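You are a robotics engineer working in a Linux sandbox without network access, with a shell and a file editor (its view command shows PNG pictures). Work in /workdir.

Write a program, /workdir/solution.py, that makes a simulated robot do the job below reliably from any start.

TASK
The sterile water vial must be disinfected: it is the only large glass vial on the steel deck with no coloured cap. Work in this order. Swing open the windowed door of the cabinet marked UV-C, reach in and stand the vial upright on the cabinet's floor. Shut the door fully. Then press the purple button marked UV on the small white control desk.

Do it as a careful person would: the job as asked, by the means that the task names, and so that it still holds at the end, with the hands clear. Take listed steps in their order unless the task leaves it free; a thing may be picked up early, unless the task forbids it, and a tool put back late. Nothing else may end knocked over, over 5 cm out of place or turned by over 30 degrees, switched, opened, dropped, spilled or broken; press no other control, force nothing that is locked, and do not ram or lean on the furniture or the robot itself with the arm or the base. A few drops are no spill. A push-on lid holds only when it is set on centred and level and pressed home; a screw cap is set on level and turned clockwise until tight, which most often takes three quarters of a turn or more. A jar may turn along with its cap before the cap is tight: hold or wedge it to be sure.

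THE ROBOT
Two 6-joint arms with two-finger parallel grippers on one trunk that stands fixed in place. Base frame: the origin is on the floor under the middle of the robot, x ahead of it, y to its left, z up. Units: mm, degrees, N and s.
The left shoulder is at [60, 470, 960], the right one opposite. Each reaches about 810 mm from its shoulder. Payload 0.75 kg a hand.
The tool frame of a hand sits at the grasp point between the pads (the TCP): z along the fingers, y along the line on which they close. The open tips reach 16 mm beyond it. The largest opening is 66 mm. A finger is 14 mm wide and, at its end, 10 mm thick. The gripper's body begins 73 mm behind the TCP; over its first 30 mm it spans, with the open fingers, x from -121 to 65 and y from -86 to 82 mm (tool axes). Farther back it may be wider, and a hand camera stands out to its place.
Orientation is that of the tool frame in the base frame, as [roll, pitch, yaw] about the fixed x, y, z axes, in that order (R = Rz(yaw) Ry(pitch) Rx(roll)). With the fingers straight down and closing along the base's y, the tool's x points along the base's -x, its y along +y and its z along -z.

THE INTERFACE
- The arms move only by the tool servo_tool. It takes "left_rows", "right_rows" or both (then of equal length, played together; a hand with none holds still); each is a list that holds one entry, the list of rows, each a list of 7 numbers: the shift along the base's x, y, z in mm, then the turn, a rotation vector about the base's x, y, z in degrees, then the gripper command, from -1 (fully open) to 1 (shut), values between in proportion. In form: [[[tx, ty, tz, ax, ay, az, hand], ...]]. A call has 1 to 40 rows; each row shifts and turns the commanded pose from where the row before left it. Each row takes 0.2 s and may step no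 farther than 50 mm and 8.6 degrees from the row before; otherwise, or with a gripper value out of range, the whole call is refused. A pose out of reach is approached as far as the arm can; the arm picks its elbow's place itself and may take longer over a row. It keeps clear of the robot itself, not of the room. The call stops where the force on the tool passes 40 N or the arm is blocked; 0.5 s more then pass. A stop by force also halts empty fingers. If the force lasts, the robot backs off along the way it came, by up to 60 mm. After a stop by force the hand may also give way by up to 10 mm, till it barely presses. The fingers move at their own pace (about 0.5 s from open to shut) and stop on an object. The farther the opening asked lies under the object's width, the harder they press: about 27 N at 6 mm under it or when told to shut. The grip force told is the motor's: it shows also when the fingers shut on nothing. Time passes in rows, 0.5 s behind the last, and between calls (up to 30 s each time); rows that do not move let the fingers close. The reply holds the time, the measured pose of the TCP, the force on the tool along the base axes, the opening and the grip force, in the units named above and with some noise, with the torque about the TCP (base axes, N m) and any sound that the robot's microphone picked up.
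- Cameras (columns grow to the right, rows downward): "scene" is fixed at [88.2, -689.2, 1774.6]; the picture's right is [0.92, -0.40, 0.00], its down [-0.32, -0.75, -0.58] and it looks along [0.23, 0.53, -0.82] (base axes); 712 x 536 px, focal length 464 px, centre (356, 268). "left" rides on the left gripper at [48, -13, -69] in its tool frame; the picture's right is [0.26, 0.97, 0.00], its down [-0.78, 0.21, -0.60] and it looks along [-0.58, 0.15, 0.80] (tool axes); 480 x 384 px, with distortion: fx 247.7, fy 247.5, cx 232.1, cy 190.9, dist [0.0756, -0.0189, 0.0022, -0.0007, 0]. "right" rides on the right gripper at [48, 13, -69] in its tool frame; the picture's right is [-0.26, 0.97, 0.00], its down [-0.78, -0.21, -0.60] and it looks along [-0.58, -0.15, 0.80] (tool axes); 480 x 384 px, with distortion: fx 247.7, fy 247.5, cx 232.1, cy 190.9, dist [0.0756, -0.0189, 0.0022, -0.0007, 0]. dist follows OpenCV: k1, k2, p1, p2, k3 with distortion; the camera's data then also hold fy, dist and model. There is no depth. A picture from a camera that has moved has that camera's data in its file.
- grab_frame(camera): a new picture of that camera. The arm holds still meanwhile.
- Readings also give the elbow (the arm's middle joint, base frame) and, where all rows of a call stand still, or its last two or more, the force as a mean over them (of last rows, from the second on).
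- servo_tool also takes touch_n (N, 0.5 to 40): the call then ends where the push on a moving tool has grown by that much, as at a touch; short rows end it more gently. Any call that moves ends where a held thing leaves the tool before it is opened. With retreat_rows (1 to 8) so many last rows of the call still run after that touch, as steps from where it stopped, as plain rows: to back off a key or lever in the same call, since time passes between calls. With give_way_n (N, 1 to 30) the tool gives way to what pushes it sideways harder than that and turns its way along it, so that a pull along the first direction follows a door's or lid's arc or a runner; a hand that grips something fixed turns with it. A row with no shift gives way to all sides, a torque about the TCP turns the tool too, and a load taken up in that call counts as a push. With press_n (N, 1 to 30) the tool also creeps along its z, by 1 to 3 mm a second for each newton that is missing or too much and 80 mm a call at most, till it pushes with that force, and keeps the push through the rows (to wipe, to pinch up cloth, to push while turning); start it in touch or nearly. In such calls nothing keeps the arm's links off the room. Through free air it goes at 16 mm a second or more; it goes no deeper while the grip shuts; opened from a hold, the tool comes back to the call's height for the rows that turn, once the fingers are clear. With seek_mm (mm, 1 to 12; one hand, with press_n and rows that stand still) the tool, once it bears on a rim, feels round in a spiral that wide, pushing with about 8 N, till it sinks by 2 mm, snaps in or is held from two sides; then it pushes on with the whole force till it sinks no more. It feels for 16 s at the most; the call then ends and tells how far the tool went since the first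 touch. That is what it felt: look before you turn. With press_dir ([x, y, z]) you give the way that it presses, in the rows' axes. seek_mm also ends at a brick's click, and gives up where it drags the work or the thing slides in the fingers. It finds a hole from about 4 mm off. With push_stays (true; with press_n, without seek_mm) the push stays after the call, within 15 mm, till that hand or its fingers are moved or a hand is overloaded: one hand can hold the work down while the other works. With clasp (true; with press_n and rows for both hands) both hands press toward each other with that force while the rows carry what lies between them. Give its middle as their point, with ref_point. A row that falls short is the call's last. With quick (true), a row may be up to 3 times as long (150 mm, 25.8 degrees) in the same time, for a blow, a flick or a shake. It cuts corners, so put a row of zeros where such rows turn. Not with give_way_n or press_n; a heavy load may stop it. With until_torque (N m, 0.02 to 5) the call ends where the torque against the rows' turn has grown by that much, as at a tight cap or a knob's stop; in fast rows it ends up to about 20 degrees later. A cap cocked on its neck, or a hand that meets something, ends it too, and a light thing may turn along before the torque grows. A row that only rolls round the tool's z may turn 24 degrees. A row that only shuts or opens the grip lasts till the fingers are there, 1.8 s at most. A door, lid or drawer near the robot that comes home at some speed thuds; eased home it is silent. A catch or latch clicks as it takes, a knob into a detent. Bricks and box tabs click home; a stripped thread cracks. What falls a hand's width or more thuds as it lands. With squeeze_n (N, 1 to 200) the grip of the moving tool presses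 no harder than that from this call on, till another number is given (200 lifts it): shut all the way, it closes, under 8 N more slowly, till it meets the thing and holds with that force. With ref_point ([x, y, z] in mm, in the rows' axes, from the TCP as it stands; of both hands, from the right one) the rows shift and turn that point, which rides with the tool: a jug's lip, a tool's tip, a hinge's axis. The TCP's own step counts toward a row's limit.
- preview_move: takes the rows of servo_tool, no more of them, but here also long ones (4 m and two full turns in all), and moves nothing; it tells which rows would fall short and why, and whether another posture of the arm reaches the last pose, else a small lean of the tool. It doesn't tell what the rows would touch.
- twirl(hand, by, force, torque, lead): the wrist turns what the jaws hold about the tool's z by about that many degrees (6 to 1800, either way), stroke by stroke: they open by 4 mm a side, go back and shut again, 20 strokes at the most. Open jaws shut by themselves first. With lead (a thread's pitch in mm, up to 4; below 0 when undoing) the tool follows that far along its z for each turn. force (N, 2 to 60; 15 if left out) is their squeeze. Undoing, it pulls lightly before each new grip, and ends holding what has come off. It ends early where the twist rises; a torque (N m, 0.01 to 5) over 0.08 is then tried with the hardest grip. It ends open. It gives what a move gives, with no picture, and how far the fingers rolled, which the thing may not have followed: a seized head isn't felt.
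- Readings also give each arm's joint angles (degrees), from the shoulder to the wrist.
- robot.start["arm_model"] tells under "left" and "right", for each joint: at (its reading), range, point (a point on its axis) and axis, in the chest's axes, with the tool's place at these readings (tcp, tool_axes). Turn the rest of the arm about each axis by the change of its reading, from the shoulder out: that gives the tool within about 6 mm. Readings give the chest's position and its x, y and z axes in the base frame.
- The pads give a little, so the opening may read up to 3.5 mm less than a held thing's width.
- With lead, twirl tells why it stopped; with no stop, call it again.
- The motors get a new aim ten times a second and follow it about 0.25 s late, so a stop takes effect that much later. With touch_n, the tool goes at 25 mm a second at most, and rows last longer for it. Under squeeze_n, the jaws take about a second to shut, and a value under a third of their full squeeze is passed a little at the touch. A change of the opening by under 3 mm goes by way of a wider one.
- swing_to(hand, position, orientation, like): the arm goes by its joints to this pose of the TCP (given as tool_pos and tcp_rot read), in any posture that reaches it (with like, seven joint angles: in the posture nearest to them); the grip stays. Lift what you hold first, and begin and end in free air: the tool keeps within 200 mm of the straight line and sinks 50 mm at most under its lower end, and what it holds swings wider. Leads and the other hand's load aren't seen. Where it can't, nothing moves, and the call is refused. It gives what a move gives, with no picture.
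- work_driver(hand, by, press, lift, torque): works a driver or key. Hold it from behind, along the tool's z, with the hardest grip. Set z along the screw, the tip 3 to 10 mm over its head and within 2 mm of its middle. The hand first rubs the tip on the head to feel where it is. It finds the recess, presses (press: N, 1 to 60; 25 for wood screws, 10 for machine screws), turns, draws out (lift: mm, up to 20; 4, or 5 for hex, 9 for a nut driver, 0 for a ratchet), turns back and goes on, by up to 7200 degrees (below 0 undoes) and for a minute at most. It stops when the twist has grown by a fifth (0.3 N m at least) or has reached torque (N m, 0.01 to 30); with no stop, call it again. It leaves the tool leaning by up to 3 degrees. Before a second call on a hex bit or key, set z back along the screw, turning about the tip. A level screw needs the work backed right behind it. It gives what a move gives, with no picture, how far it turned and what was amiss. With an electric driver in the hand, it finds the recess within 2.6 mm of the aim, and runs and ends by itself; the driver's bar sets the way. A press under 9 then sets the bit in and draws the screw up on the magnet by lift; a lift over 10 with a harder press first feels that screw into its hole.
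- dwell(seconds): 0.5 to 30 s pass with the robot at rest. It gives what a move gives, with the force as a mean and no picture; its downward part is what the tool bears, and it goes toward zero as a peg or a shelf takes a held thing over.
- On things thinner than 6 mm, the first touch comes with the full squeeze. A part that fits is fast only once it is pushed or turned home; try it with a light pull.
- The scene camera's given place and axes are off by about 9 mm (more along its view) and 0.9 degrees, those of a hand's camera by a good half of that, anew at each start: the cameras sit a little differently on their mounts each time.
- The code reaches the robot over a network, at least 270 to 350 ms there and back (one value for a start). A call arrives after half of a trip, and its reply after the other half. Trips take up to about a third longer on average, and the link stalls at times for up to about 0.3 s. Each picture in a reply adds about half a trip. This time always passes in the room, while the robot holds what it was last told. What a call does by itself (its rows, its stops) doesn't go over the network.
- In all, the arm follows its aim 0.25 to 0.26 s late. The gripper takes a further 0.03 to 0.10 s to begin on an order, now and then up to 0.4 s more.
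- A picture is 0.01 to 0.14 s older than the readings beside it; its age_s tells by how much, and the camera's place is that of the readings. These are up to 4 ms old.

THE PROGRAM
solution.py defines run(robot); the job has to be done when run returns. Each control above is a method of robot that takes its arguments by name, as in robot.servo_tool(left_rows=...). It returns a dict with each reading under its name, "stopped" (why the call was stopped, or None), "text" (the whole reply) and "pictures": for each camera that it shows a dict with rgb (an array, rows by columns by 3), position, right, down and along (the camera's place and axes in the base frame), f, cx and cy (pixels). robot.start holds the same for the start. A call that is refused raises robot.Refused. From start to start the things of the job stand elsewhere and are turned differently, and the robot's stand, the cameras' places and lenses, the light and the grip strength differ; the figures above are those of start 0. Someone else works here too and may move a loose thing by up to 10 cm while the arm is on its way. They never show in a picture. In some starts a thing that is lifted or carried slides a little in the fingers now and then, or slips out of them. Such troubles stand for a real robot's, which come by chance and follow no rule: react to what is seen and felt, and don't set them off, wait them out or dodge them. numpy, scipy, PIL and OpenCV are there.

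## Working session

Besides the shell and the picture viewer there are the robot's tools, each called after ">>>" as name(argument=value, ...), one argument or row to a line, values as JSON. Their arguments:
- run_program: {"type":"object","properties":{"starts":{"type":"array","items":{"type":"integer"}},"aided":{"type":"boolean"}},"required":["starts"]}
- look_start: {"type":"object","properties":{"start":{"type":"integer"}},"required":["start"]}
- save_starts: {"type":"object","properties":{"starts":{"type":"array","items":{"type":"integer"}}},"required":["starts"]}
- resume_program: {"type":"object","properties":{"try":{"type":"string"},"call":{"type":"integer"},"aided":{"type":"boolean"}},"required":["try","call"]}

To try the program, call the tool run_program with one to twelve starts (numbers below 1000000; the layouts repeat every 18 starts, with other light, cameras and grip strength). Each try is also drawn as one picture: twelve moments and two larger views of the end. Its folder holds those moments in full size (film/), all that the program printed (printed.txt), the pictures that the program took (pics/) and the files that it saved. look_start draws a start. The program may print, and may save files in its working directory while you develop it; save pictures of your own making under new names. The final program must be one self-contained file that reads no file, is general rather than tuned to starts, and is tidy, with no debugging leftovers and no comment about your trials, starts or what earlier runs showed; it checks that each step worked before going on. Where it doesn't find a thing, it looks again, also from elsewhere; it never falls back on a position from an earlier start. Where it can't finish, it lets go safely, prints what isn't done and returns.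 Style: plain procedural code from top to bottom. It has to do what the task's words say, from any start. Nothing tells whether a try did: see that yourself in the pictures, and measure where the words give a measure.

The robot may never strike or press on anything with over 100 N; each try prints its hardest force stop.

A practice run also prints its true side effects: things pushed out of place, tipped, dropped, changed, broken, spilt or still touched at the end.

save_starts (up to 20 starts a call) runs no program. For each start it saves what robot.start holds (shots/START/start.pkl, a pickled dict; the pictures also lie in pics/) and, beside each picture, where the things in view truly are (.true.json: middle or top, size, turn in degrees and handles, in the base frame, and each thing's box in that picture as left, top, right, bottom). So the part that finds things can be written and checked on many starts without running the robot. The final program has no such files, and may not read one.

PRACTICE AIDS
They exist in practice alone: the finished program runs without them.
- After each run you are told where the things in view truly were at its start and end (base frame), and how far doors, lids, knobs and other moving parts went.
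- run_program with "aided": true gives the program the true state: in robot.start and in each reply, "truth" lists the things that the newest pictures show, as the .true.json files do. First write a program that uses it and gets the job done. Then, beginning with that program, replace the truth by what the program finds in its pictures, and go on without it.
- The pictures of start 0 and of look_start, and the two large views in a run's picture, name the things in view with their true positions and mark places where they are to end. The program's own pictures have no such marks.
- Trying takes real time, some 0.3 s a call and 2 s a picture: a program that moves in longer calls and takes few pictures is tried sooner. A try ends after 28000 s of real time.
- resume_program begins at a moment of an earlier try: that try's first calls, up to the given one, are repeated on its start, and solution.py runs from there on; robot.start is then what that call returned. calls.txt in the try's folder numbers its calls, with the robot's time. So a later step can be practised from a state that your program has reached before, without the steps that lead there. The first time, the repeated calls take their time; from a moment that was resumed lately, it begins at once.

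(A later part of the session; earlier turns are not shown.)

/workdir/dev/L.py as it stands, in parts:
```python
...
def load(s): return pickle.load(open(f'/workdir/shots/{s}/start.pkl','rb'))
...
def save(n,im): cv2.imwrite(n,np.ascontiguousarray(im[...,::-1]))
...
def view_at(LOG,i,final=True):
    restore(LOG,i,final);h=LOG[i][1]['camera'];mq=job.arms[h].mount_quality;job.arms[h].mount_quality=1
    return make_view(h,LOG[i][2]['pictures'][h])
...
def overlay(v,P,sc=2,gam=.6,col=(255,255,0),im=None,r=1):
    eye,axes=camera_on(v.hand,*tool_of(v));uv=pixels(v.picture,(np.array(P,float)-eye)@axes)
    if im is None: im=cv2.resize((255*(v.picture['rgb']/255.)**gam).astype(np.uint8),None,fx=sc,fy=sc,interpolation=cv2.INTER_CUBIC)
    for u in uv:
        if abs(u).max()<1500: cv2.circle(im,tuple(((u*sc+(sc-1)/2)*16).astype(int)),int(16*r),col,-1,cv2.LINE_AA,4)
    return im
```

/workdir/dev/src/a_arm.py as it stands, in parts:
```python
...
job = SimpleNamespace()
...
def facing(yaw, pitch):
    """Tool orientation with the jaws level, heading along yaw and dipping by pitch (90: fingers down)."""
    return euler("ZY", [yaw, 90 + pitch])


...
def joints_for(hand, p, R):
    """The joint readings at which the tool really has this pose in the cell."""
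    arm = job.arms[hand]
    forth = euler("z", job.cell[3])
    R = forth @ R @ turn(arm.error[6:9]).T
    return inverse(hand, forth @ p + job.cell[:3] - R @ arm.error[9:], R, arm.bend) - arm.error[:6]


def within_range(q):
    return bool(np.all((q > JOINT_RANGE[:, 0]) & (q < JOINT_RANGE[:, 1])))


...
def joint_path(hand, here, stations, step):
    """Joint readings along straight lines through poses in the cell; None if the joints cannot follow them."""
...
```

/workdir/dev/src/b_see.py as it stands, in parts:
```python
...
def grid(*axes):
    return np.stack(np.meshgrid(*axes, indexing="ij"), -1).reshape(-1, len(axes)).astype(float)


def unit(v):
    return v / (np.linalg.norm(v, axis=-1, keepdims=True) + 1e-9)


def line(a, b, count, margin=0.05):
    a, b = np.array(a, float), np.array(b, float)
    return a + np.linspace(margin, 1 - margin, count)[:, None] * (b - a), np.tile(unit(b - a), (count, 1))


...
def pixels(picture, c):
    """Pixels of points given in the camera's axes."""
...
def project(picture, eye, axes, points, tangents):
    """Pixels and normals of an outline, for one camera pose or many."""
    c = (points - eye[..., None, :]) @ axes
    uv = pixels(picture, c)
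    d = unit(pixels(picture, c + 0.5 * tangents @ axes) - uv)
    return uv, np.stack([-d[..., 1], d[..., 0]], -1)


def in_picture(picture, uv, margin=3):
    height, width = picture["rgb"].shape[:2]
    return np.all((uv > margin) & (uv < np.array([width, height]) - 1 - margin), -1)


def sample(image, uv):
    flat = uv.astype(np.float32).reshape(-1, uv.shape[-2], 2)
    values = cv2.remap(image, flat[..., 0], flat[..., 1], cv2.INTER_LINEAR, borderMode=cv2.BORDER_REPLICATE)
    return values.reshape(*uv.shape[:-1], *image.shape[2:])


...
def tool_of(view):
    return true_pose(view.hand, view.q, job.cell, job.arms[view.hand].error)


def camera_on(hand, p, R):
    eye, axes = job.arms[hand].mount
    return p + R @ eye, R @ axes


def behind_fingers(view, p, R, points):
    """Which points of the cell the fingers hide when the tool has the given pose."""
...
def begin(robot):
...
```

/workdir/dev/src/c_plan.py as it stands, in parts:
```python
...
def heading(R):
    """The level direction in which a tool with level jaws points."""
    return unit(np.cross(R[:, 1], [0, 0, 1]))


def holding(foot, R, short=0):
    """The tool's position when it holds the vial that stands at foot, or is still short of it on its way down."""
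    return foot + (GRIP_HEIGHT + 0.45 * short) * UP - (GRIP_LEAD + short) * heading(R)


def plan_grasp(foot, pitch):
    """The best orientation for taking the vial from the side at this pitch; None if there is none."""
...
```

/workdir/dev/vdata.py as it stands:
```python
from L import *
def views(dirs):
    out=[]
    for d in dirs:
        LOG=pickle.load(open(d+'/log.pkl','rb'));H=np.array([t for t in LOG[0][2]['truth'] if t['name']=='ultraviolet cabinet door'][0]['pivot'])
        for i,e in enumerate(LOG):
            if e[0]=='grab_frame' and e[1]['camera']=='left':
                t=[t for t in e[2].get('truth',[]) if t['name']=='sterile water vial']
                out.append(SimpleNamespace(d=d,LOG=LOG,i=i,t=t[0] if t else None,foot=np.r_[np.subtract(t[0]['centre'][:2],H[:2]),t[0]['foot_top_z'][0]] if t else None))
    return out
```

View /tmp/a.png

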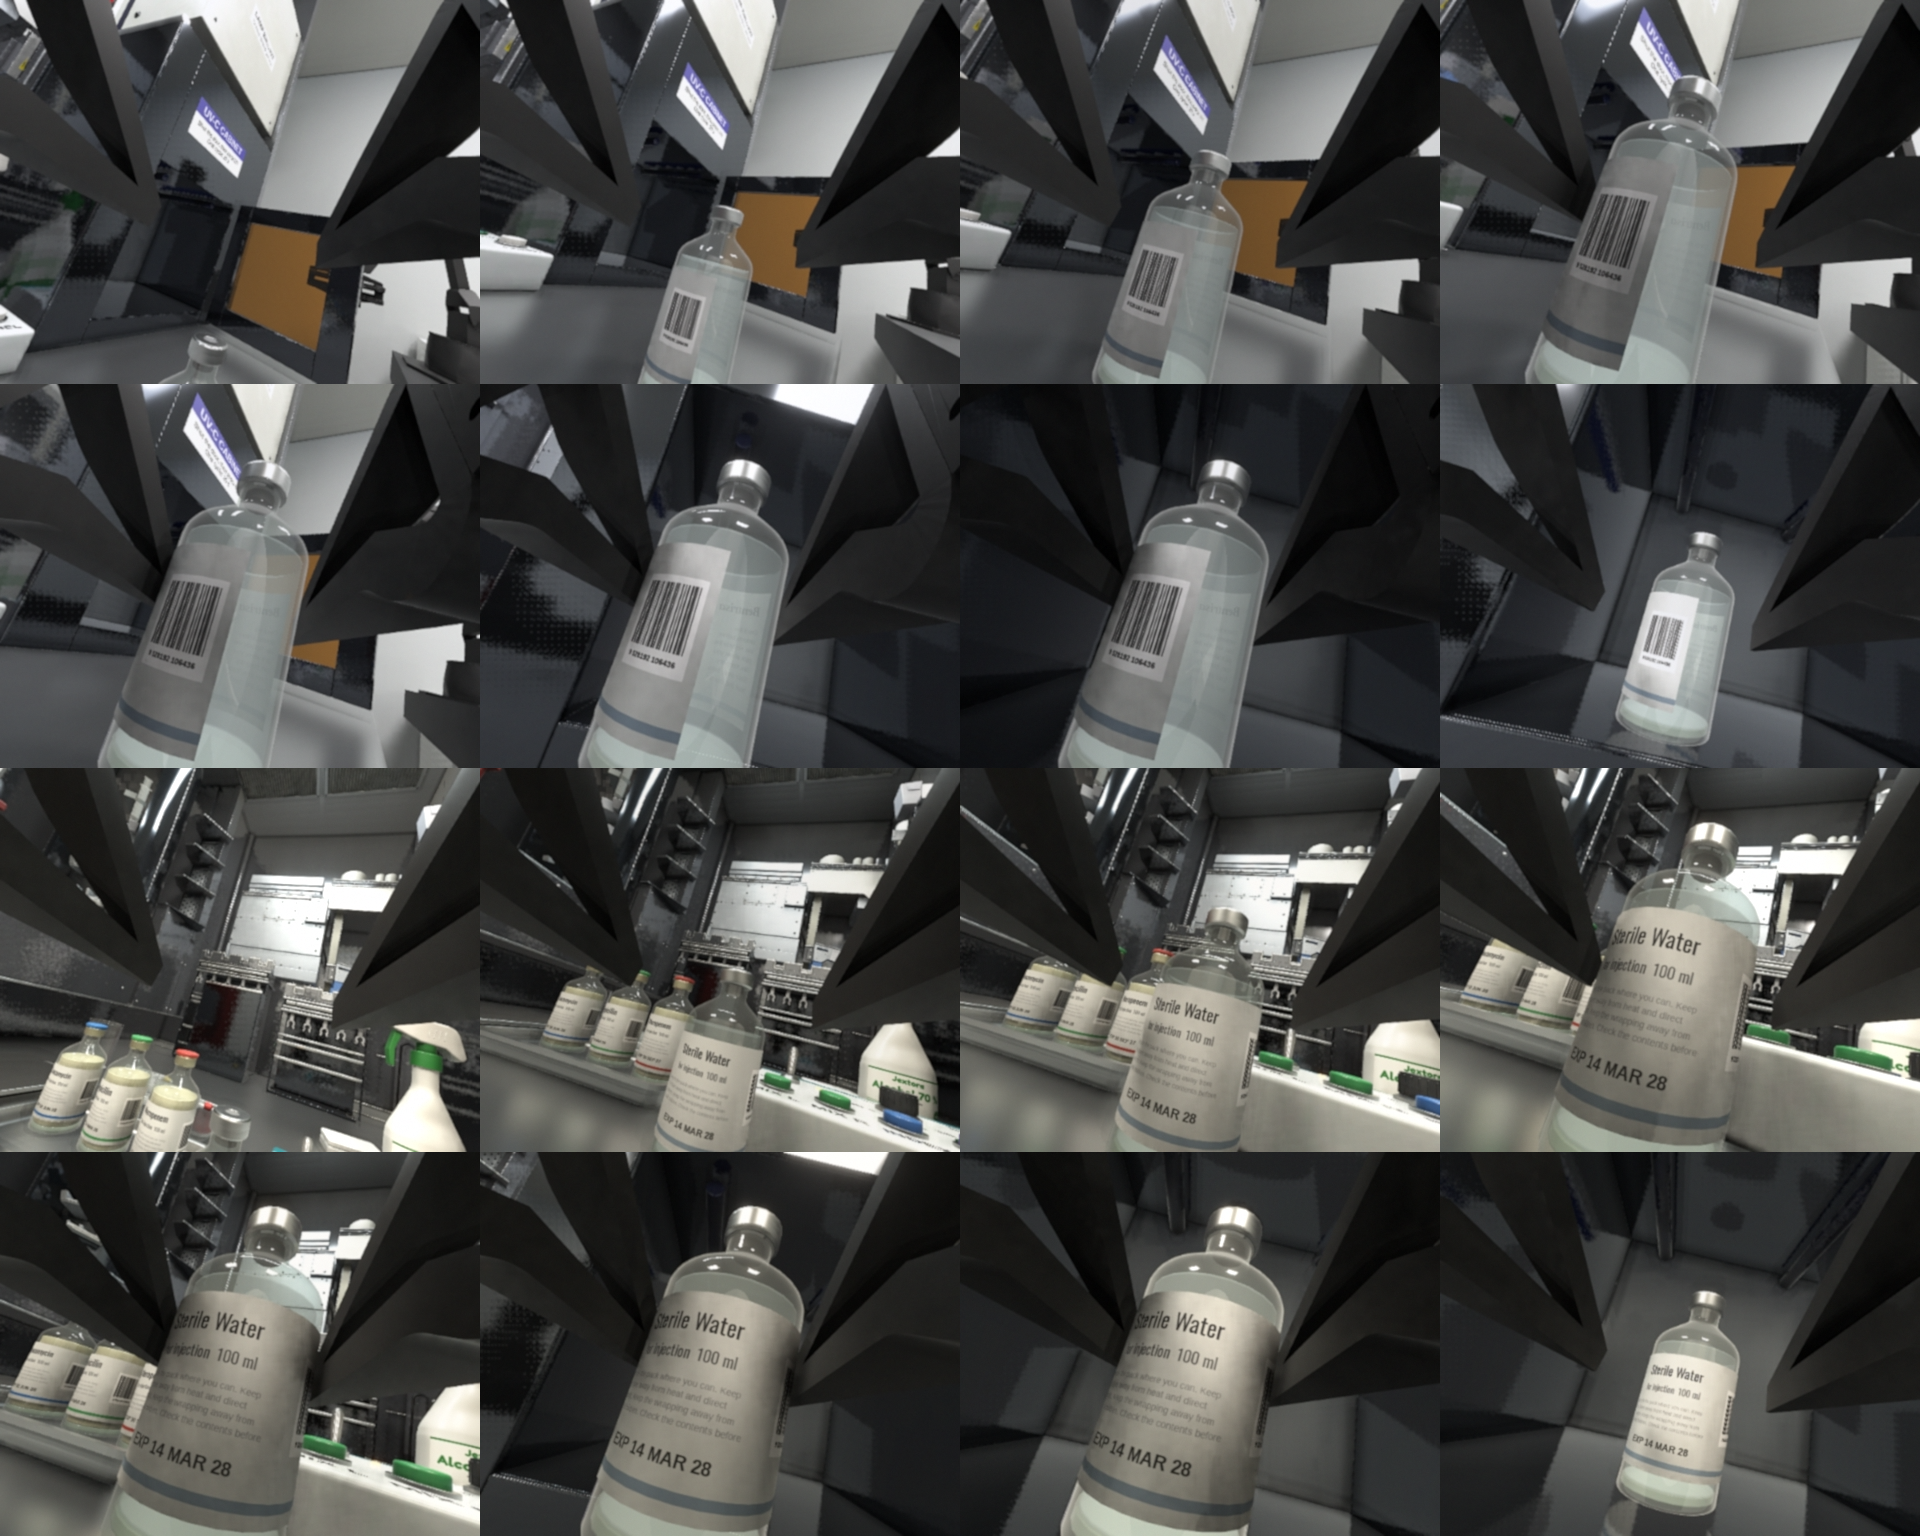

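```bash
cd /workdir/dev; cat > src/bb_vial.py <<'E'
# ---------------------------------------------------------------- finding the vial

UP = np.array([0, 0, 1.0])
VIAL_RADIUS = 24.5
VIAL_HEIGHT = 108.0
# Radius and height of the corners of the vial's body and of its bare metal cap.
BODY = np.array([[22.5, 0], [24, 1], [24.5, 3], [24.5, 72], [24, 75.5], [22.5, 78.5], [20, 81.5], [16, 85], [11, 88.5]])
CAP = np.array([[10.5, 100], [10.5, VIAL_HEIGHT]])


def dot(a, b):
    return (a * b).sum(-1, keepdims=True)


def vial_outline(eye, foot, axis):
    """Points and tangents of the vial's silhouette from eye, for many poses, and which of the points count."""
    foot, axis = foot[:, None], axis[:, None]
    parts = []
    for corners, count, heights in ((BODY, 32, np.linspace(6, 70, 14)), (CAP, 14, np.array([102, 106]))):
        ray = unit(foot + corners[:, 1].mean() * axis - eye)
        side = unit(np.cross(ray, axis))
        around = (np.arange(count)[:, None] + 0.5) * 2 * np.pi / count
        normal = np.cos(around) * side + np.sin(around) * np.cross(side, ray)
        for _ in range(3):
            normal = unit(normal - dot(normal, ray) * ray)
            outward = unit(normal - dot(normal, axis) * axis)
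            k = (dot(normal, outward) * corners[:, 0] + dot(normal, axis) * corners[:, 1]).argmax(-1)
            points = foot + corners[k, :1] * outward + corners[k, 1:] * axis
            ray = unit(points - eye)
        across = unit(np.cross(ray, axis))
        by_neck = (abs(dot(points - foot, across))[..., 0] < 12) & (corners[k, 1] > 80) & (corners[k, 1] < 95)
        parts.append((points, np.cross(normal, ray), ~by_neck))

        toward = eye - foot - dot(eye - foot, axis) * axis
        radius = corners[:, 0].max()
        cosine = np.minimum(radius / np.linalg.norm(toward, axis=-1, keepdims=True), 1)
        for sine in (np.sqrt(1 - cosine**2), -np.sqrt(1 - cosine**2)):
            points = foot + radius * (cosine * unit(toward) + sine * side) + heights[:, None] * axis
            parts.append((points, axis + 0 * points, np.broadcast_to(cosine[..., 0] < 0.9, points.shape[:2])))
    return (np.concatenate(column, 1) for column in zip(*parts))


def edge_directions(picture, blur):
    """For each pixel the doubled angle of the edge there, as a vector that is 1 long at any clear edge."""
    image = np.log(cv2.GaussianBlur(picture["rgb"].astype(np.float32), (0, 0), 0.9) + 20)
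    gx, gy = cv2.Scharr(image, -1, 1, 0) / 32, cv2.Scharr(image, -1, 0, 1) / 32
    xx, yy, xy = (gx * gx).mean(2), (gy * gy).mean(2), (gx * gy).mean(2)
    return cv2.GaussianBlur(np.dstack([xx - yy, 2 * xy]) / (xx + yy + 0.02**2)[..., None], (0, 0), blur)
E
cat > v1.py <<'E'
from vdata import *
V=views(['/workdir/runs/012_start%d'%s for s in (16,14,0,1)])
ims=[]
for d in ['/workdir/runs/012_start14','/workdir/runs/012_start0']:
    vs=[v for v in V if v.d==d]
    for k in (3,5,8,9,13,16):
        v=vs[k];w=view_at(v.LOG,v.i);eye,axes=camera_on('left',*tool_of(w))
        P,T,ok=vial_outline(eye,v.foot[None],UP[None])
        im=overlay(w,P[ok],sc=3,gam=.8,r=1.3)
        c=(pixels(w.picture,(v.foot+55*UP-eye)@axes)*3).astype(int)
        h=130 if k<5 else 200 if k==5 else 450
        im=cv2.getRectSubPix(im,(2*h,2*h),tuple(map(float,c)));ims.append(np.rot90(cv2.resize(im,(450,450),interpolation=cv2.INTER_AREA),2))
save('/tmp/a.png',np.vstack([np.hstack(ims[k:k+4]) for k in range(0,12,4)]))
E
ls src; python v1.py
```

```text
a_arm.py
b_see.py
bb_vial.py
c_plan.py
d_job.py
```

View /tmp/a.png

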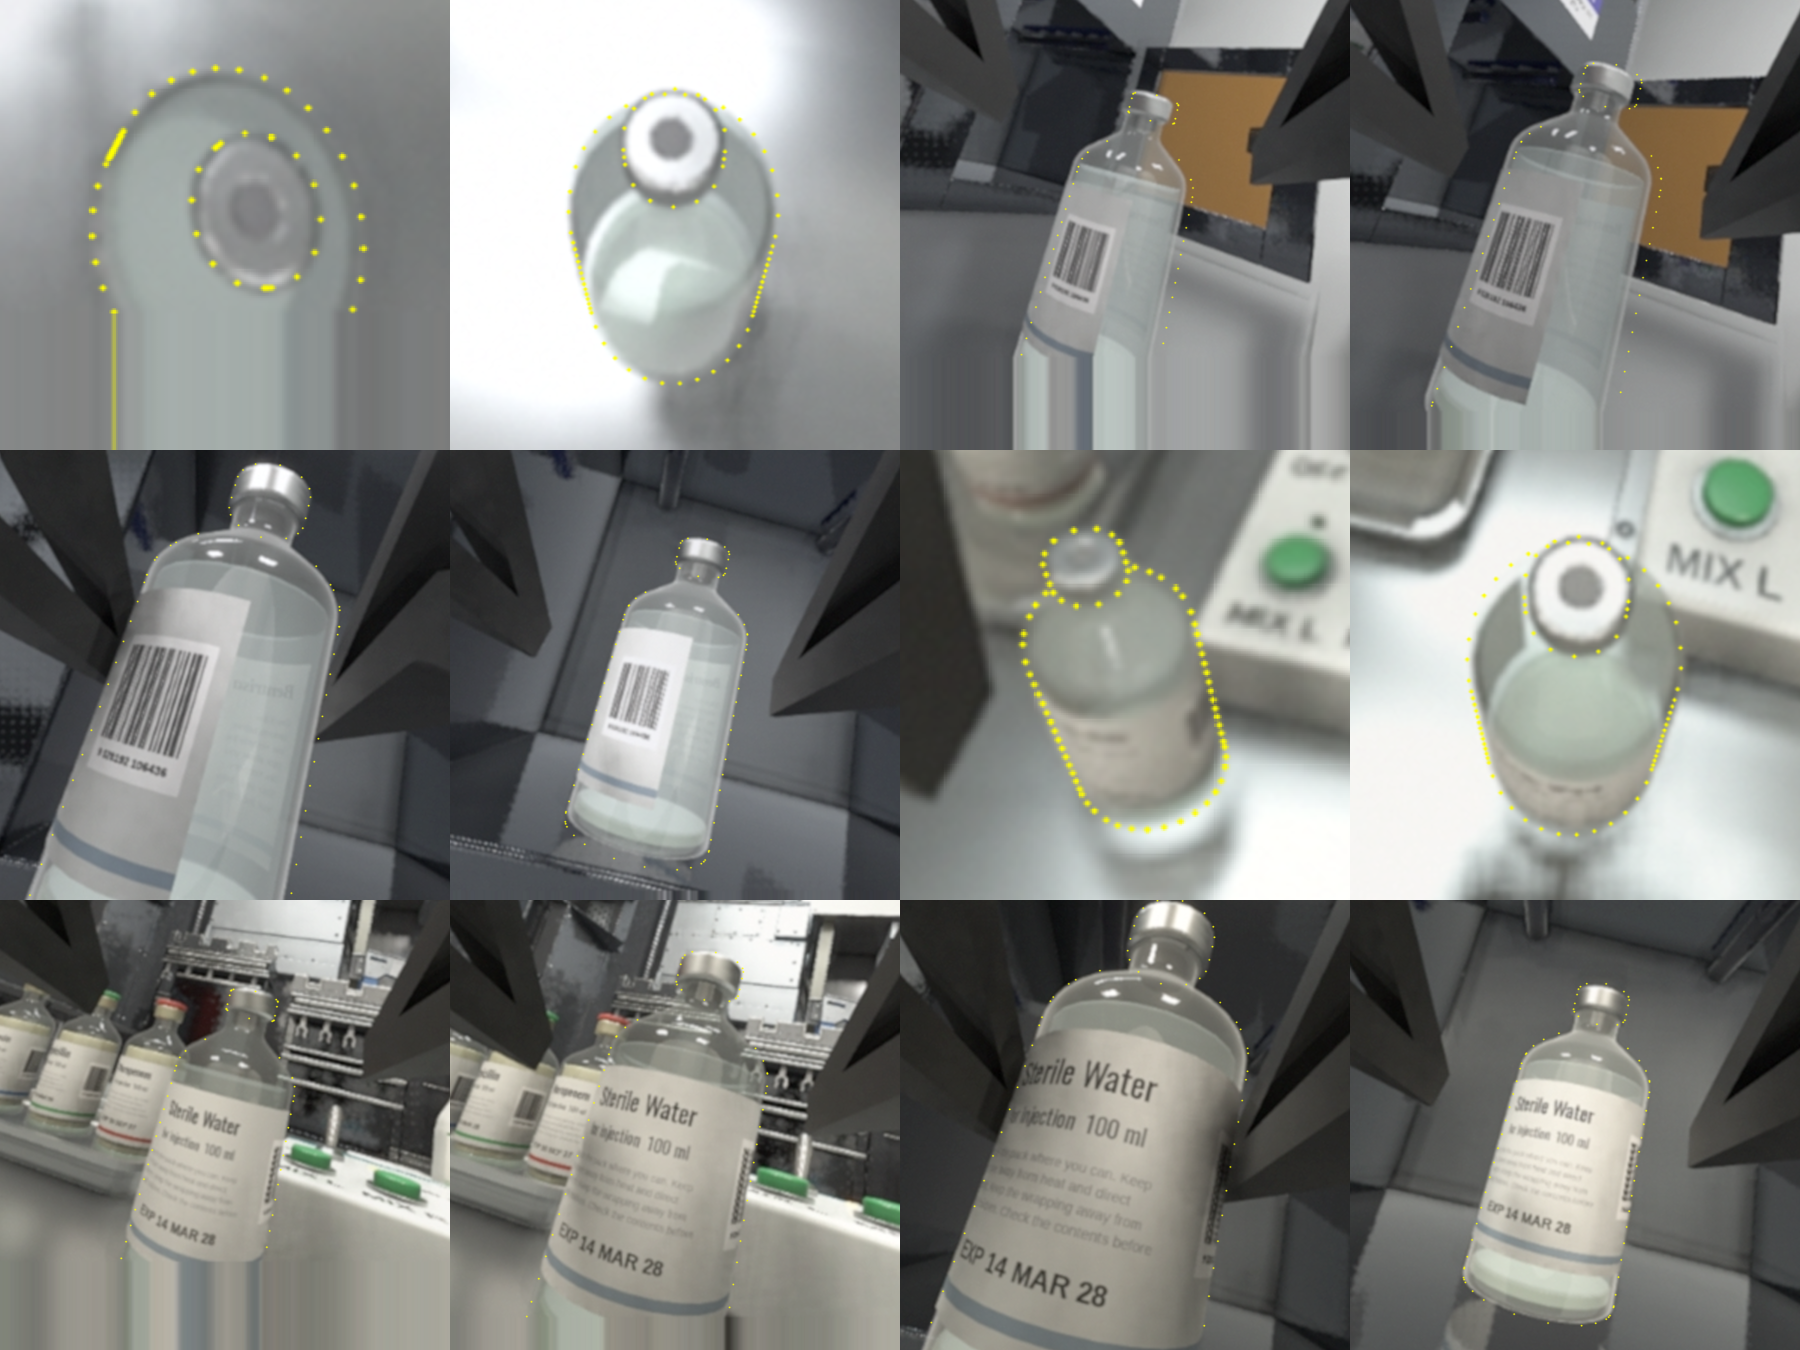

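```bash
cd /workdir/dev; cat > src/bb_vial.py <<'E'
# ---------------------------------------------------------------- finding the vial

UP = np.array([0, 0, 1.0])
VIAL_RADIUS = 24.0
VIAL_HEIGHT = 107.5
# Radius and height of the corners of the vial's body, of its bare metal cap and of the stopper that shows in that.
BODY = np.array([[22, 0], [23.5, 1], [24, 3], [24, 72], [23.5, 75.5], [22, 78.5], [19.5, 81.5], [16, 84.5], [11, 88]])
CAP = np.array([[10.2, 100], [10.2, VIAL_HEIGHT]])
STOPPER = np.array([[4.6, VIAL_HEIGHT]])


def dot(a, b):
    return (a * b).sum(-1, keepdims=True)


def vial_outline(eye, foot, axis):
    """Points, tangents and weights of the vial's outline as seen from eye, for many poses."""
    foot, axis = foot[:, None], axis[:, None]
    side, height = unit(np.cross(foot - eye, axis)), dot(eye - foot, axis)
    parts = []

    def add(points, tangents, counts):
        spacing = np.linalg.norm(np.cross(np.gradient(points, axis=1), unit(points - eye)), axis=-1)
        parts.append((points, tangents, np.minimum(spacing, 5) * counts))

    for corners, count in ((BODY, 32), (CAP, 16), (STOPPER, 10)):
        ray = unit(foot + corners[:, 1].mean() * axis - eye)
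        around = (np.arange(count)[:, None] + 0.5) * 2 * np.pi / count
        normal = np.cos(around) * side + np.sin(around) * np.cross(side, ray)
        for _ in range(2):
            normal = unit(normal - dot(normal, ray) * ray)
            outward = unit(normal - dot(normal, axis) * axis)
            k = (dot(normal, outward) * corners[:, 0] + dot(normal, axis) * corners[:, 1]).argmax(-1)
            points = foot + corners[k, :1] * outward + corners[k, 1:] * axis
            ray = unit(points - eye)
        by_neck = (abs(dot(points - foot, side))[..., 0] < 12) & (corners[k, 1] > 80)
        from_above = dot(ray, axis)[..., 0] < -0.4
        add(points, np.cross(normal, ray), ~by_neck if corners is BODY else from_above if corners is STOPPER else 1.5)

    toward = eye - foot - height * axis
    cosine = np.minimum(VIAL_RADIUS / np.linalg.norm(toward, axis=-1, keepdims=True), 1)
    for sine in (np.sqrt(1 - cosine**2), -np.sqrt(1 - cosine**2)):
        points = foot + VIAL_RADIUS * (cosine * unit(toward) + sine * side) + np.arange(5, 71, 5)[:, None] * axis
        add(points, axis + 0 * points, cosine[..., 0] < 0.9)
    return (np.concatenate(column, 1) for column in zip(*parts))


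def rays_through(picture, uv):
    """Directions, in the camera's axes, of the given pixels."""
    lens = np.array([[picture["f"], 0, picture["cx"]], [0, picture["fy"], picture["cy"]], [0, 0, 1]])
    flat = cv2.undistortPoints(uv[:, None], lens, np.array(picture["dist"]))[:, 0]
    return np.c_[flat, np.ones(len(flat))]


def edge_directions(view):
    """For each pixel the doubled angle of the edge there, as a vector that is 1 long at any clear edge,
    and whether the view is free of the fingers there."""
    image = np.log(cv2.GaussianBlur(view.picture["rgb"].astype(np.float32), (0, 0), 0.9) + 20)
    gx, gy = cv2.Scharr(image, -1, 1, 0) / 32, cv2.Scharr(image, -1, 0, 1) / 32
    xx, yy, xy = (gx * gx).mean(2), (gy * gy).mean(2), (gx * gy).mean(2)
    height, width = xx.shape
    eye, axes = job.arms[view.hand].mount
    rays = rays_through(view.picture, grid(np.arange(1.5, height, 4), np.arange(1.5, width, 4))[:, ::-1].copy())
    hidden = behind_fingers(view, np.zeros(3), np.eye(3), eye + 500 * rays @ axes.T).reshape(-1, (width + 2) // 4)
    free = 1 - cv2.resize(hidden.astype(np.float32), (width, height))
    return np.dstack([(xx - yy) / (xx + yy + EPS**2), 2 * xy / (xx + yy + EPS**2), np.ones_like(xx)]) * free[..., None]

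EPS=0.015
def vial_scores(view, edges, feet, axes, blur):
    """How well the picture's edges run along the vial's outline, for many poses of the vial."""
    eye, frame = camera_on(view.hand, *tool_of(view))
    edges = cv2.GaussianBlur(edges, (0, 0), blur)
    scores = []
    for part in np.array_split(np.c_[feet, axes + 0 * feet].astype(np.float32), 1 + len(feet) // 300):
        points, tangents, weights = vial_outline(eye, part[:, :3], part[:, 3:])
        uv, normal = project(view.picture, eye, frame, points, tangents)
        a, b, free = np.moveaxis(sample(edges, uv), -1, 0)
        shown = weights * in_picture(view.picture, uv, 1)
        agree = a * (normal[..., 0] ** 2 - normal[..., 1] ** 2) + 2 * b * normal[..., 0] * normal[..., 1]
        scores.append((shown * agree).sum(1) / np.maximum((shown * free).sum(1), 0.8 * weights.sum(1)))
    return np.concatenate(scores)


def best_pose(view, guesses, spacing, place):
    """Search for the vial from a grid of guesses; place turns guesses into feet and axes. Returns the
    best guess and its score."""
    edges = edge_directions(view)
    p, R = tool_of(view)
    eye, frame = camera_on(view.hand, p, R)
    feet, axes = place(guesses)
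    middles = (feet + 70 * axes - eye) @ frame
    inside = in_picture(view.picture, pixels(view.picture, middles), 0) & (middles[:, 2] > 30)
    if not inside.any():
        return guesses[0], 0
    guesses = guesses[inside]
    blur = np.clip(0.4 * spacing[0] * view.picture["f"] / np.median(middles[inside, 2]), 1.2, 4)
    order = np.argsort(-vial_scores(view, edges, *place(guesses), blur))
    peaks = []
    for guess in guesses[order[:300]]:
        if all(abs((guess - peak) / spacing).max() > 2.5 for peak in peaks) and len(peaks) < 8:
            peaks.append(guess)
    steps = grid(*[[-1, 0, 1]] * len(spacing)) * spacing
    peaks = np.array(peaks)
    for scale in (0.6, 0.5, 0.3, 0.2):
        trials = peaks[:, None] + scale * steps
        scores = vial_scores(view, edges, *place(trials.reshape(-1, len(spacing))), max(1, scale * blur)).reshape(len(peaks), -1)
        peaks = trials[np.arange(len(peaks)), scores.argmax(1)]
    scores = scores.max(1)
    job.dbg = peaks, scores
    return peaks[scores.argmax()], scores.max()
E
cat > v2.py <<'E'
from vdata import *
V=views(['/workdir/runs/012_start%d'%s for s in (16,14,0,1)]+['/workdir/runs/011_start13'])
G=grid(np.arange(-290,-30,4),np.arange(230,740,4));place=lambda g:(np.c_[g,780+0*g[:,0]],UP+0*g[:,:1])
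for d in sorted({v.d for v in V}):
    vs=[v for v in V if v.d==d];foot=[v.foot for v in vs if v.foot is not None][0]
    for k,v in enumerate(vs[:11]):
        w=view_at(v.LOG,v.i);t=time.time()
        if k<8: g,s=best_pose(w,G,np.array([4,4.]),place)
        else: g,s=best_pose(w,foot[:2]+1+grid(np.arange(-40,41,3),np.arange(-40,41,3)),np.array([3,3.]),place)
        P,S=job.dbg;far=np.linalg.norm(P-foot[:2],axis=1)>12
        print(d[-7:],k,tool_of(w)[0].round(),foot,'err',g-foot[:2],'%.2f'%s,'false %.2f'%S[far].max(initial=0),'%.1fs'%(time.time()-t))
E
python v2.py
```

```text
start13 0 [-201.  421. 1090.] [-134.  409.  780.] err [ 1.6 -1.4] 0.68 false 0.28 0.8s
start13 1 [-203.  333. 1041.] [-134.  409.  780.] err [ 56.4 -78.6] 0.15 false 0.15 0.2s
start13 2 [-160.  253.  998.] [-134.  409.  780.] err [103.2 -96.6] 0.21 false 0.21 0.2s
start13 3 [-200.  440. 1094.] [-134.  409.  780.] err [0.  0.2] 0.60 false 0.22 0.6s
start13 4 [-148.  579. 1090.] [-134.  409.  780.] err [ 2.  -2.6] 0.44 false 0.24 0.4s
start13 5 [-148.  409.  993.] [-134.  409.  780.] err [ 0.8 -0.6] 0.69 false 0.27 0.4s
start13 6 [-171.  398. 1003.] [-134.  409.  780.] err [ 92.8 -23. ] 0.17 false 0.17 0.2s
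start13 7 [-195.  461.  954.] [-134.  409.  780.] err [ 103.6 -165. ] 0.21 false 0.21 0.2s
start13 8 [-195.  463.  871.] [-134.  409.  780.] err [0.6 1.2] 0.58 false 0.40 0.2s
start13 9 [-165.  434.  854.] [-134.  409.  780.] err [1.8 0.6] 0.65 false 0.41 0.2s
start13 10 [-138.  414.  837.] [-134.  409.  780.] err [2.1 0.6] 0.63 false 0.44 0.2s
_start0 0 [-200.  420. 1091.] [-48. 577. 780.] err [2.8 4.6] 0.42 false 0.30 0.5s
_start0 1 [-202.  332. 1038.] [-48. 577. 780.] err [ -32.4 -248.6] 0.16 false 0.16 0.2s
_start0 2 [-161.  250.  998.] [-48. 577. 780.] err [  16.  -266.2] 0.22 false 0.22 0.2s
_start0 3 [-200.  440. 1089.] [-48. 577. 780.] err [0.  1.4] 0.44 false 0.27 0.7s
_start0 4 [-149.  581. 1093.] [-48. 577. 780.] err [ 0.8 -0.2] 0.65 false 0.42 0.4s
_start0 5 [-61. 576. 994.] [-48. 577. 780.] err [ 0.4 -0.2] 0.74 false 0.30 0.2s
_start0 6 [-171.  401. 1001.] [-48. 577. 780.] err [12.   9.8] 0.33 false 0.33 0.2s
_start0 7 [-127.  565.  954.] [-48. 577. 780.] err [ 16.8 135.4] 0.21 false 0.21 0.1s
_start0 8 [-130.  562.  874.] [-48. 577. 780.] err [-2.4  0. ] 0.40 false 0.33 0.2s
_start0 9 [-87. 571. 854.] [-48. 577. 780.] err [0.9 0.9] 0.37 false 0.29 0.2s
_start0 10 [-55. 575. 839.] [-48. 577. 780.] err [-0.6  0. ] 0.52 false 0.24 0.2s
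_start1 0 [-204.  418. 1091.] [-217.  438.  780.] err [-1.4 -0.8] 0.55 false 0.20 0.5s
_start1 1 [-201.  330. 1036.] [-217.  438.  780.] err [ 136.2 -110.4] 0.15 false 0.15 0.2s
_start1 2 [-160.  251.  997.] [-217.  438.  780.] err [ 185.4 -126.8] 0.23 false 0.23 0.2s
_start1 3 [-200.  439. 1089.] [-217.  438.  780.] err [-0.2  0. ] 0.72 false 0.24 0.6s
_start1 4 [-151.  579. 1091.] [-217.  438.  780.] err [143.  211.6] 0.24 false 0.24 0.4s
_start1 5 [-226.  439.  994.] [-217.  438.  780.] err [0.2 0. ] 0.68 false 0.20 0.6s
_start1 6 [-172.  401. 1010.] [-217.  438.  780.] err [133.8 114.8] 0.20 false 0.20 0.2s
_start1 7 [-218.  515.  957.] [-217.  438.  780.] err [ 39.4 -85.6] 0.19 false 0.19 0.3s
_start1 8 [-219.  515.  874.] [-217.  438.  780.] err [ 4.5 -1.8] 0.47 false 0.36 0.2s
_start1 9 [-217.  476.  855.] [-217.  438.  780.] err [ 4.8 -1.8] 0.61 false 0.53 0.1s
_start1 10 [-218.  441.  839.] [-217.  438.  780.] err [ 5.1 -4.5] 0.57 false 0.39 0.2s
start14 0 [-200.  416. 1088.] [-224.  388.  780.] err [ 22.4 120.8] 0.22 false 0.22 0.4s
start14 1 [-201.  328. 1039.] [-224.  388.  780.] err [143.6 -61.2] 0.15 false 0.15 0.1s
start14 2 [-162.  250.  995.] [-224.  388.  780.] err [194.4 -77.2] 0.26 false 0.26 0.1s
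start14 3 [-200.  439. 1089.] [-224.  388.  780.] err [-1.6  1.2] 0.57 false 0.23 0.5s
start14 4 [-150.  579. 1092.] [-224.  388.  780.] err [150. 254.] 0.24 false 0.24 0.3s
start14 5 [-236.  390.  994.] [-224.  388.  780.] err [-0.   0.8] 0.75 false 0.25 0.4s
start14 6 [-173.  403. 1012.] [-224.  388.  780.] err [144.  166.8] 0.18 false 0.18 0.1s
start14 7 [-255.  463.  955.] [-224.  388.  780.] err [160.8  26.4] 0.21 false 0.21 0.2s
start14 8 [-254.  463.  874.] [-224.  388.  780.] err [3.  0.6] 0.66 false 0.44 0.1s
start14 9 [-240.  426.  854.] [-224.  388.  780.] err [3.  0.9] 0.67 false 0.42 0.1s
start14 10 [-227.  392.  840.] [-224.  388.  780.] err [3. 0.] 0.60 false 0.33 0.1s
start16 0 [-193.  412. 1081.] [-112.  589.  780.] err [0.8 1.4] 0.61 false 0.33 0.4s
start16 1 [-201.  330. 1031.] [-112.  589.  780.] err [  25.2 -259. ] 0.15 false 0.15 0.2s
start16 2 [-157.  252.  994.] [-112.  589.  780.] err [  78.8 -278.2] 0.25 false 0.25 0.1s
start16 3 [-197.  443. 1087.] [-112.  589.  780.] err [-0.4  1. ] 0.52 false 0.28 0.5s
start16 4 [-150.  581. 1087.] [-112.  589.  780.] err [-0.8  1. ] 0.76 false 0.30 0.3s
start16 5 [-121.  591.  990.] [-112.  589.  780.] err [0.  0.2] 0.78 false 0.28 0.2s
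start16 6 [-169.  401. 1003.] [-112.  589.  780.] err [ 24.  -38.2] 0.20 false 0.20 0.2s
start16 7 [-191.  589.  958.] [-112.  589.  780.] err [71.6  7. ] 0.15 false 0.15 0.1s
start16 8 [-193.  591.  874.] [-112.  589.  780.] err [-0.3 -1.2] 0.37 false 0.29 0.1s
start16 9 [-153.  588.  855.] [-112.  589.  780.] err [5.4 0. ] 0.33 false 0.30 0.1s
start16 10 [-117.  588.  839.] [-112.  589.  780.] err [3. 0.] 0.40 false 0.35 0.1s
```

```bash
cd /workdir/dev; cat > v3.py <<'E'
from vdata import *
V=views(['/workdir/runs/012_start%d'%s for s in (16,14,0,1)]+['/workdir/runs/011_start13'])
ims=[]
for d in sorted({v.d for v in V}):
    vs=[v for v in V if v.d==d]
    for k in (13,16):
        v=vs[k];w=view_at(v.LOG,v.i)
        if v.foot is None: continue
        g,s=best_pose(w,v.foot+grid(*[np.arange(-9,10,3)]*3),np.array([3,3.,3]),lambda g:(g,UP+0*g))
        print(d[-7:],k,g-v.foot,'%.2f'%s)
        eye,axes=camera_on('left',*tool_of(w));a0=np.arctan2(*(eye-g)[1::-1])
        a,z=np.meshgrid(a0+np.linspace(-1.3,1.3,180),np.arange(110,-5,-0.2))
        r=np.interp(z,[0,72,78.5,84.5,88,91,99,100,108],[24,24,22,16,11,8.5,8.5,10.2,10.2])
        X=g+np.dstack([r*np.cos(a),r*np.sin(a),z]);uv=pixels(w.picture,(X-eye)@axes).astype(np.float32)
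        im=cv2.remap(w.picture['rgb'],uv[...,0],uv[...,1],cv2.INTER_CUBIC)
        for zz in range(0,110,10): cv2.line(im,(0,(110-zz)*5),(10,(110-zz)*5),(255,255,0));cv2.putText(im,str(zz),(12,(110-zz)*5+4),0,.35,(255,255,0))
        ims.append(im)
save('/tmp/a.png',np.hstack(ims))
E
python v3.py
```

```text
start13 13 [1.8 0.6 0.3] 0.57
start13 16 [0.9 1.2 0. ] 0.70
_start0 13 [0.  0.  0.3] 0.62
_start0 16 [0. 0. 0.] 0.66
_start1 13 [1.8 1.2 1.2] 0.65
_start1 16 [0.6 0.  1.2] 0.68
start14 13 [2.4 1.2 2.4] 0.64
start14 16 [1.2 0.  1.5] 0.72
start16 13 [ 0.6  0.  -1.2] 0.64
start16 16 [ 0.3  0.3 -0.9] 0.69
```

View /tmp/a.png

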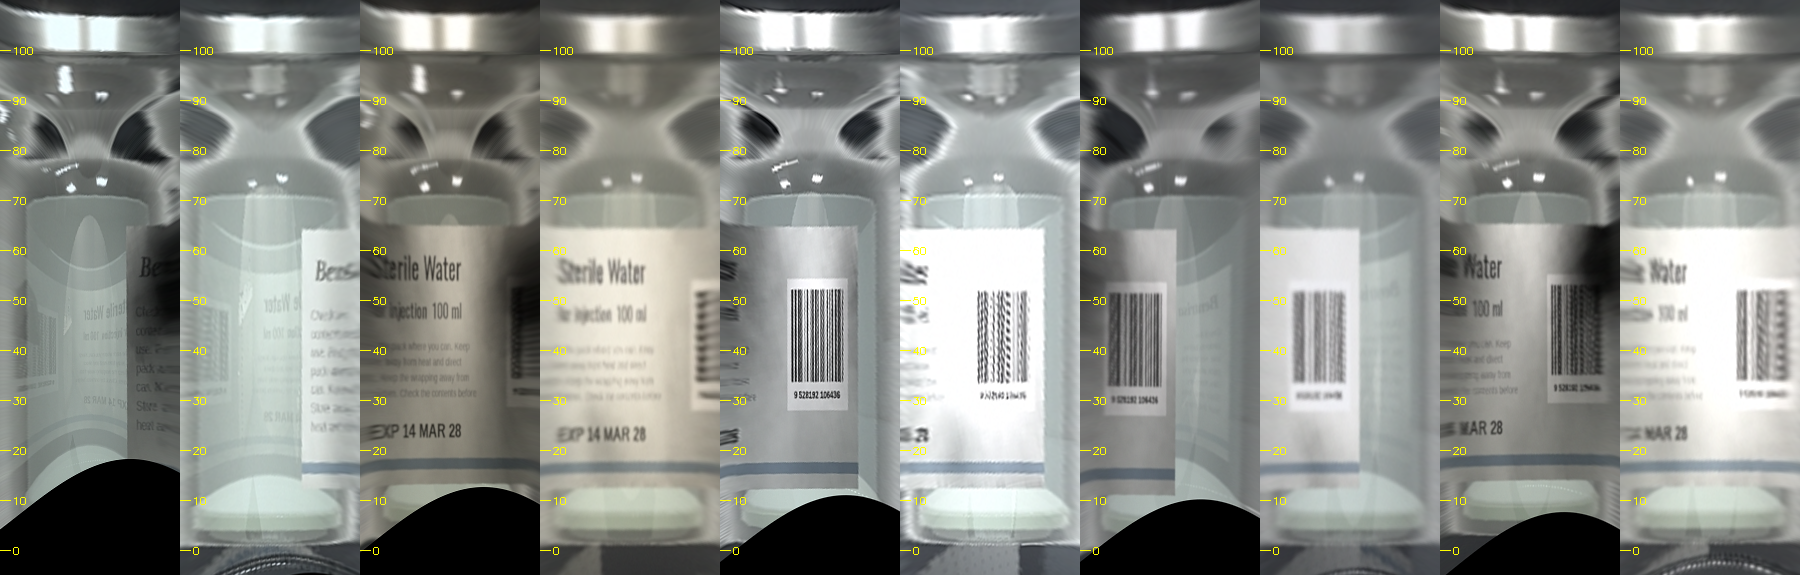

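```bash
cd /workdir/dev; python - <<'E'
s=open('src/bb_vial.py').read()
s=s.replace('''    return (np.concatenate(column, 1) for column in zip(*parts))


def rays''','''    around = np.linspace(-0.9, 0.9, 9)[:, None]
    outward = np.cos(around) * unit(toward) + np.sin(around) * side
    for radius, level in BANDS:
        points = foot + radius * outward + level * axis
        add(points, np.cross(axis, outward), dot(outward, unit(eye - points))[..., 0] > 0.3)
    return (np.concatenate(column, 1) for column in zip(*parts))


def rays''')
s=s.replace('''STOPPER = np.array([[4.6, VIAL_HEIGHT]])
''','''STOPPER = np.array([[4.6, VIAL_HEIGHT]])
# Level edges on its side: the label's lower and upper edge, the water line and the cap's lower edge.
BANDS = [(24, 12.7), (24, 64.5), (23, 71), (10.2, 99.5)]
''')
s=s.replace("[[22, 0], [23.5, 1], [24, 3],","[[22, 0.5], [23.5, 1.5], [24, 3.5],")
open('src/bb_vial.py','w').write(s)
E
python v2.py | awk '{ if ($2==0||$2==3||$2==4||$2==5||$2>=8) print}' | sed 's/\[[^]]*\]//; s/\[[^]]*\]//' | paste - - 
cat > v4.py <<'E'
from L import *
begin(SimpleNamespace(start=load(0)))
job.arms['left'].bend=-1;job.door_open=True
for cell in ((494,-185),(494,-285),(544,-235)):
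  job.cell=np.r_[cell,0,0.]
  for x in (-260,-220,-170,-110,-50):
    row=''
    for y in (250,350,450,550,650,720):
        foot=np.array([x,y,780.]);R=plan_grasp(foot,20)
        if R is None: row+='   --none--     |';continue
        yaw=np.degrees(np.arctan2(R[1,2],R[0,2]));best=0
        for pitch in range(20,70,5):
            Q=facing(yaw,pitch);p=foot+(160+pitch-20)*UP-90*heading(R)
            path=joint_path('left',(p,Q),[(holding(foot,R,75),R)],20)
            if path is None or abs(np.array(path)[:,4]).min()<12 or not within_range(joints_for('left',p,Q)): break
            best=pitch
        row+=' yaw%4.0f max %3d|'%(yaw,best)
    print(cell,x,row)
E
python v4.py
```

```text
start13 0   err [ 1.6 -1.4] 0.68 false 0.30 0.7s	start13 3   err [0.  0.2] 0.61 false 0.22 0.5s
start13 4   err [ 0.8 -1. ] 0.45 false 0.24 0.3s	start13 5   err [ 0.8 -0.6] 0.69 false 0.27 0.3s
start13 8   err [0.6 0.9] 0.48 false 0.34 0.1s	start13 9   err [2.1 0.3] 0.53 false 0.33 0.1s
start13 10   err [2.1 0.3] 0.52 false 0.30 0.1s	_start0 0   err [1.6 3. ] 0.51 false 0.37 0.4s
_start0 3   err [0. 1.] 0.51 false 0.37 0.5s	_start0 4   err [ 0.4 -0.2] 0.68 false 0.44 0.3s
_start0 5   err [ 0.4 -0.2] 0.74 false 0.30 0.2s	_start0 8   err [40.5 18.9] 0.38 false 0.38 0.1s
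_start0 9   err [-0.9  0. ] 0.30 false 0.26 0.1s	_start0 10   err [-0.6  0. ] 0.43 false 0.24 0.1s
_start1 0   err [-1.4 -0.8] 0.55 false 0.16 0.4s	_start1 3   err [-0.2  0. ] 0.72 false 0.19 0.5s
_start1 4   err [143.  211.6] 0.19 false 0.19 0.3s	_start1 5   err [0.2 0. ] 0.68 false 0.20 0.5s
_start1 8   err [ 5.1 -3. ] 0.35 false 0.30 0.1s	_start1 9   err [ 4.8 -1.8] 0.45 false 0.42 0.1s
_start1 10   err [ 6.9 -7.8] 0.36 false 0.31 0.1s	start14 0   err [ 22.4 120.4] 0.20 false 0.20 0.4s
start14 3   err [-1.6  1.2] 0.57 false 0.22 0.5s	start14 4   err [ 75.2 259.2] 0.21 false 0.21 0.3s
start14 5   err [-0.   0.8] 0.75 false 0.23 0.5s	start14 8   err [ 5.1 -2.1] 0.52 false 0.46 0.1s
start14 9   err [3.  0.9] 0.46 false 0.32 0.1s	start14 10   err [3.  0.6] 0.42 false 0.26 0.1s
start16 0   err [2.  2.2] 0.60 false 0.30 0.4s	start16 3   err [-0.4  1. ] 0.55 false 0.30 0.5s
start16 4   err [-0.8  1. ] 0.76 false 0.26 0.3s	start16 5   err [-0.8  0.2] 0.78 false 0.28 0.3s
start16 8   err [12.3 -1.2] 0.42 false 0.42 0.1s	start16 9   err [4.5 0. ] 0.41 false 0.23 0.1s
start16 10   err [3.9 0.3] 0.43 false 0.24 0.1s	
(494, -185) -260    --none--     |   --none--     |   --none--     |   --none--     | yaw 100 max   0| yaw 115 max   0|
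(494, -185) -220  yaw -90 max  65| yaw -90 max  65| yaw -90 max  65| yaw -90 max  65| yaw  90 max   0| yaw  90 max   0|
(494, -185) -170  yaw -55 max  30| yaw -65 max  65| yaw -70 max  65| yaw -60 max  65| yaw  50 max  65| yaw  50 max  65|
(494, -185) -110  yaw   0 max  65| yaw   0 max  65| yaw   0 max  65| yaw  10 max  65| yaw  30 max  65| yaw -20 max  65|
(494, -185) -50  yaw   0 max  65| yaw   0 max  65| yaw   0 max  65| yaw   5 max  65| yaw  20 max  65| yaw -10 max  65|
(494, -285) -260    --none--     |   --none--     |   --none--     |   --none--     |   --none--     |   --none--     |
(494, -285) -220  yaw -90 max  65| yaw -90 max  65| yaw -90 max  65| yaw -90 max  65| yaw -90 max  65| yaw -90 max   0|
(494, -285) -170  yaw -55 max  35| yaw -55 max  30| yaw -65 max  65| yaw -70 max  65| yaw -60 max  65| yaw -55 max  65|
(494, -285) -110  yaw   0 max  65| yaw   0 max  65| yaw   0 max  65| yaw   0 max  65| yaw  10 max  65| yaw  25 max  65|
(494, -285) -50  yaw   0 max  65| yaw   0 max  65| yaw   0 max  65| yaw   0 max  65| yaw   5 max  65| yaw  15 max  65|
(544, -235) -260  yaw -90 max  65| yaw -90 max  65| yaw -90 max  65| yaw -90 max  65| yaw -90 max   0| yaw  85 max   0|
(544, -235) -220  yaw -55 max  30| yaw -55 max  30| yaw -70 max  65| yaw -65 max  65| yaw -55 max  65| yaw  50 max  65|
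(544, -235) -170  yaw  10 max  65| yaw  10 max  65| yaw  10 max  65| yaw  10 max  65| yaw  25 max  65| yaw -30 max  65|
(544, -235) -110  yaw   0 max  65| yaw   0 max  65| yaw   0 max  65| yaw   0 max  65| yaw  15 max  65| yaw -20 max  65|
(544, -235) -50  yaw   0 max  65| yaw   0 max  65| yaw   0 max  65| yaw   0 max  65| yaw   0 max  35| yaw   0 max  30|
```

```bash
cd /workdir/dev; cat > v5.py <<'E'
import L
from vdata import *
V=views(['/workdir/runs/012_start%d'%s for s in (16,14,0,1)]+['/workdir/runs/011_start13'])
place=lambda g:(g,UP+0*g)
B0=list(L.BANDS)
for name,bands in (('all',B0),('none',[]),('top',B0[1:])):
 for eps in (0.015,0.03):
  L.EPS=eps;L.BANDS=bands;row=[];er=[]
  for d in sorted({v.d for v in V}):
    vs=[v for v in V if v.d==d];foot=[v.foot for v in vs if v.foot is not None][0]
    for k in (8,9,10):
        w=view_at(vs[k].LOG,vs[k].i)
        g,s=best_pose(w,foot+grid(np.arange(-6,7,3),np.arange(-6,7,3),[-3,0,3]),np.array([3,3.,2]),place)
        G=grid(np.arange(-48,49,3),np.arange(-48,49,3),[-3,0,3]);G=G[np.linalg.norm(G,axis=1)>20]
        best_pose(w,foot+G,np.array([3,3.,2]),place);P,S=job.dbg;far=np.linalg.norm(P-g,axis=1)>14
        row.append((s,S[far].max(initial=0)));er.append(g-foot)
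  row=np.array(row);print(name,eps,' '.join('%2.0f/%2.0f'%tuple(100*r) for r in row),'margin %.2f %.2f'%((row[:,0]-row[:,1]).mean(),(row[:,0]-row[:,1]).min()))
  if eps==0.015: print('   ',*[np.round(e).astype(int) for e in er])
E
python v5.py
```

```text
all 0.015 54/37 55/36 55/35 52/38 47/34 57/23 58/39 54/33 59/31 67/40 56/34 52/28 47/37 45/30 51/25 margin 0.21 0.10
    [ 4 -2  2] [ 3 -1  1] [ 3 -1  1] [3 2 2] [1 1 1] [0 0 1] [ 5 -4  2] [ 7 -8  3] [ 6 -7  4] [ 5 -4  2] [ 5 -3  3] [ 4 -1  1] [ 7 -1 -1] [5 0 0] [ 1 -1 -2]
all 0.03 47/31 49/27 48/29 43/30 38/22 47/18 48/31 45/29 52/29 58/29 48/31 46/23 39/30 38/25 43/24 margin 0.19 0.09
none 0.015 61/43 66/44 65/50 53/34 42/31 58/29 58/40 62/43 69/42 74/55 71/48 65/36 44/34 43/33 53/38 margin 0.19 0.10
    [ 3 -2  2] [ 2  1 -1] [ 3 -1  1] [2 1 3] [1 1 1] [0 0 1] [ 6 -8  4] [ 6 -5  1] [ 6 -5  2] [3 0 2] [3 0 1] [ 4 -1  1] [ 1 -1 -2] [ 2 -1 -2] [ 1  0 -2]
none 0.03 54/36 61/35 56/41 44/26 35/24 50/23 53/37 57/46 62/35 67/45 64/44 57/31 38/27 37/27 45/34 margin 0.18 0.09
top 0.015 60/39 61/38 57/36 52/39 47/29 55/25 56/43 53/34 59/34 67/53 59/37 54/28 48/37 41/31 48/27 margin 0.19 0.10
    [ 3 -2  2] [ 3 -1  1] [ 3 -1  1] [3 2 2] [2 1 2] [0 0 1] [ 5 -5  2] [ 6 -6  2] [ 5 -5  3] [ 4 -2  3] [ 4 -1  2] [ 4 -1  2] [ 1 -1 -2] [ 5  0 -1] [ 1  0 -1]
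top 0.03 52/32 53/28 51/29 45/30 38/23 46/20 49/34 46/35 52/30 58/45 51/34 48/25 40/30 35/25 40/24 margin 0.17 0.09
```

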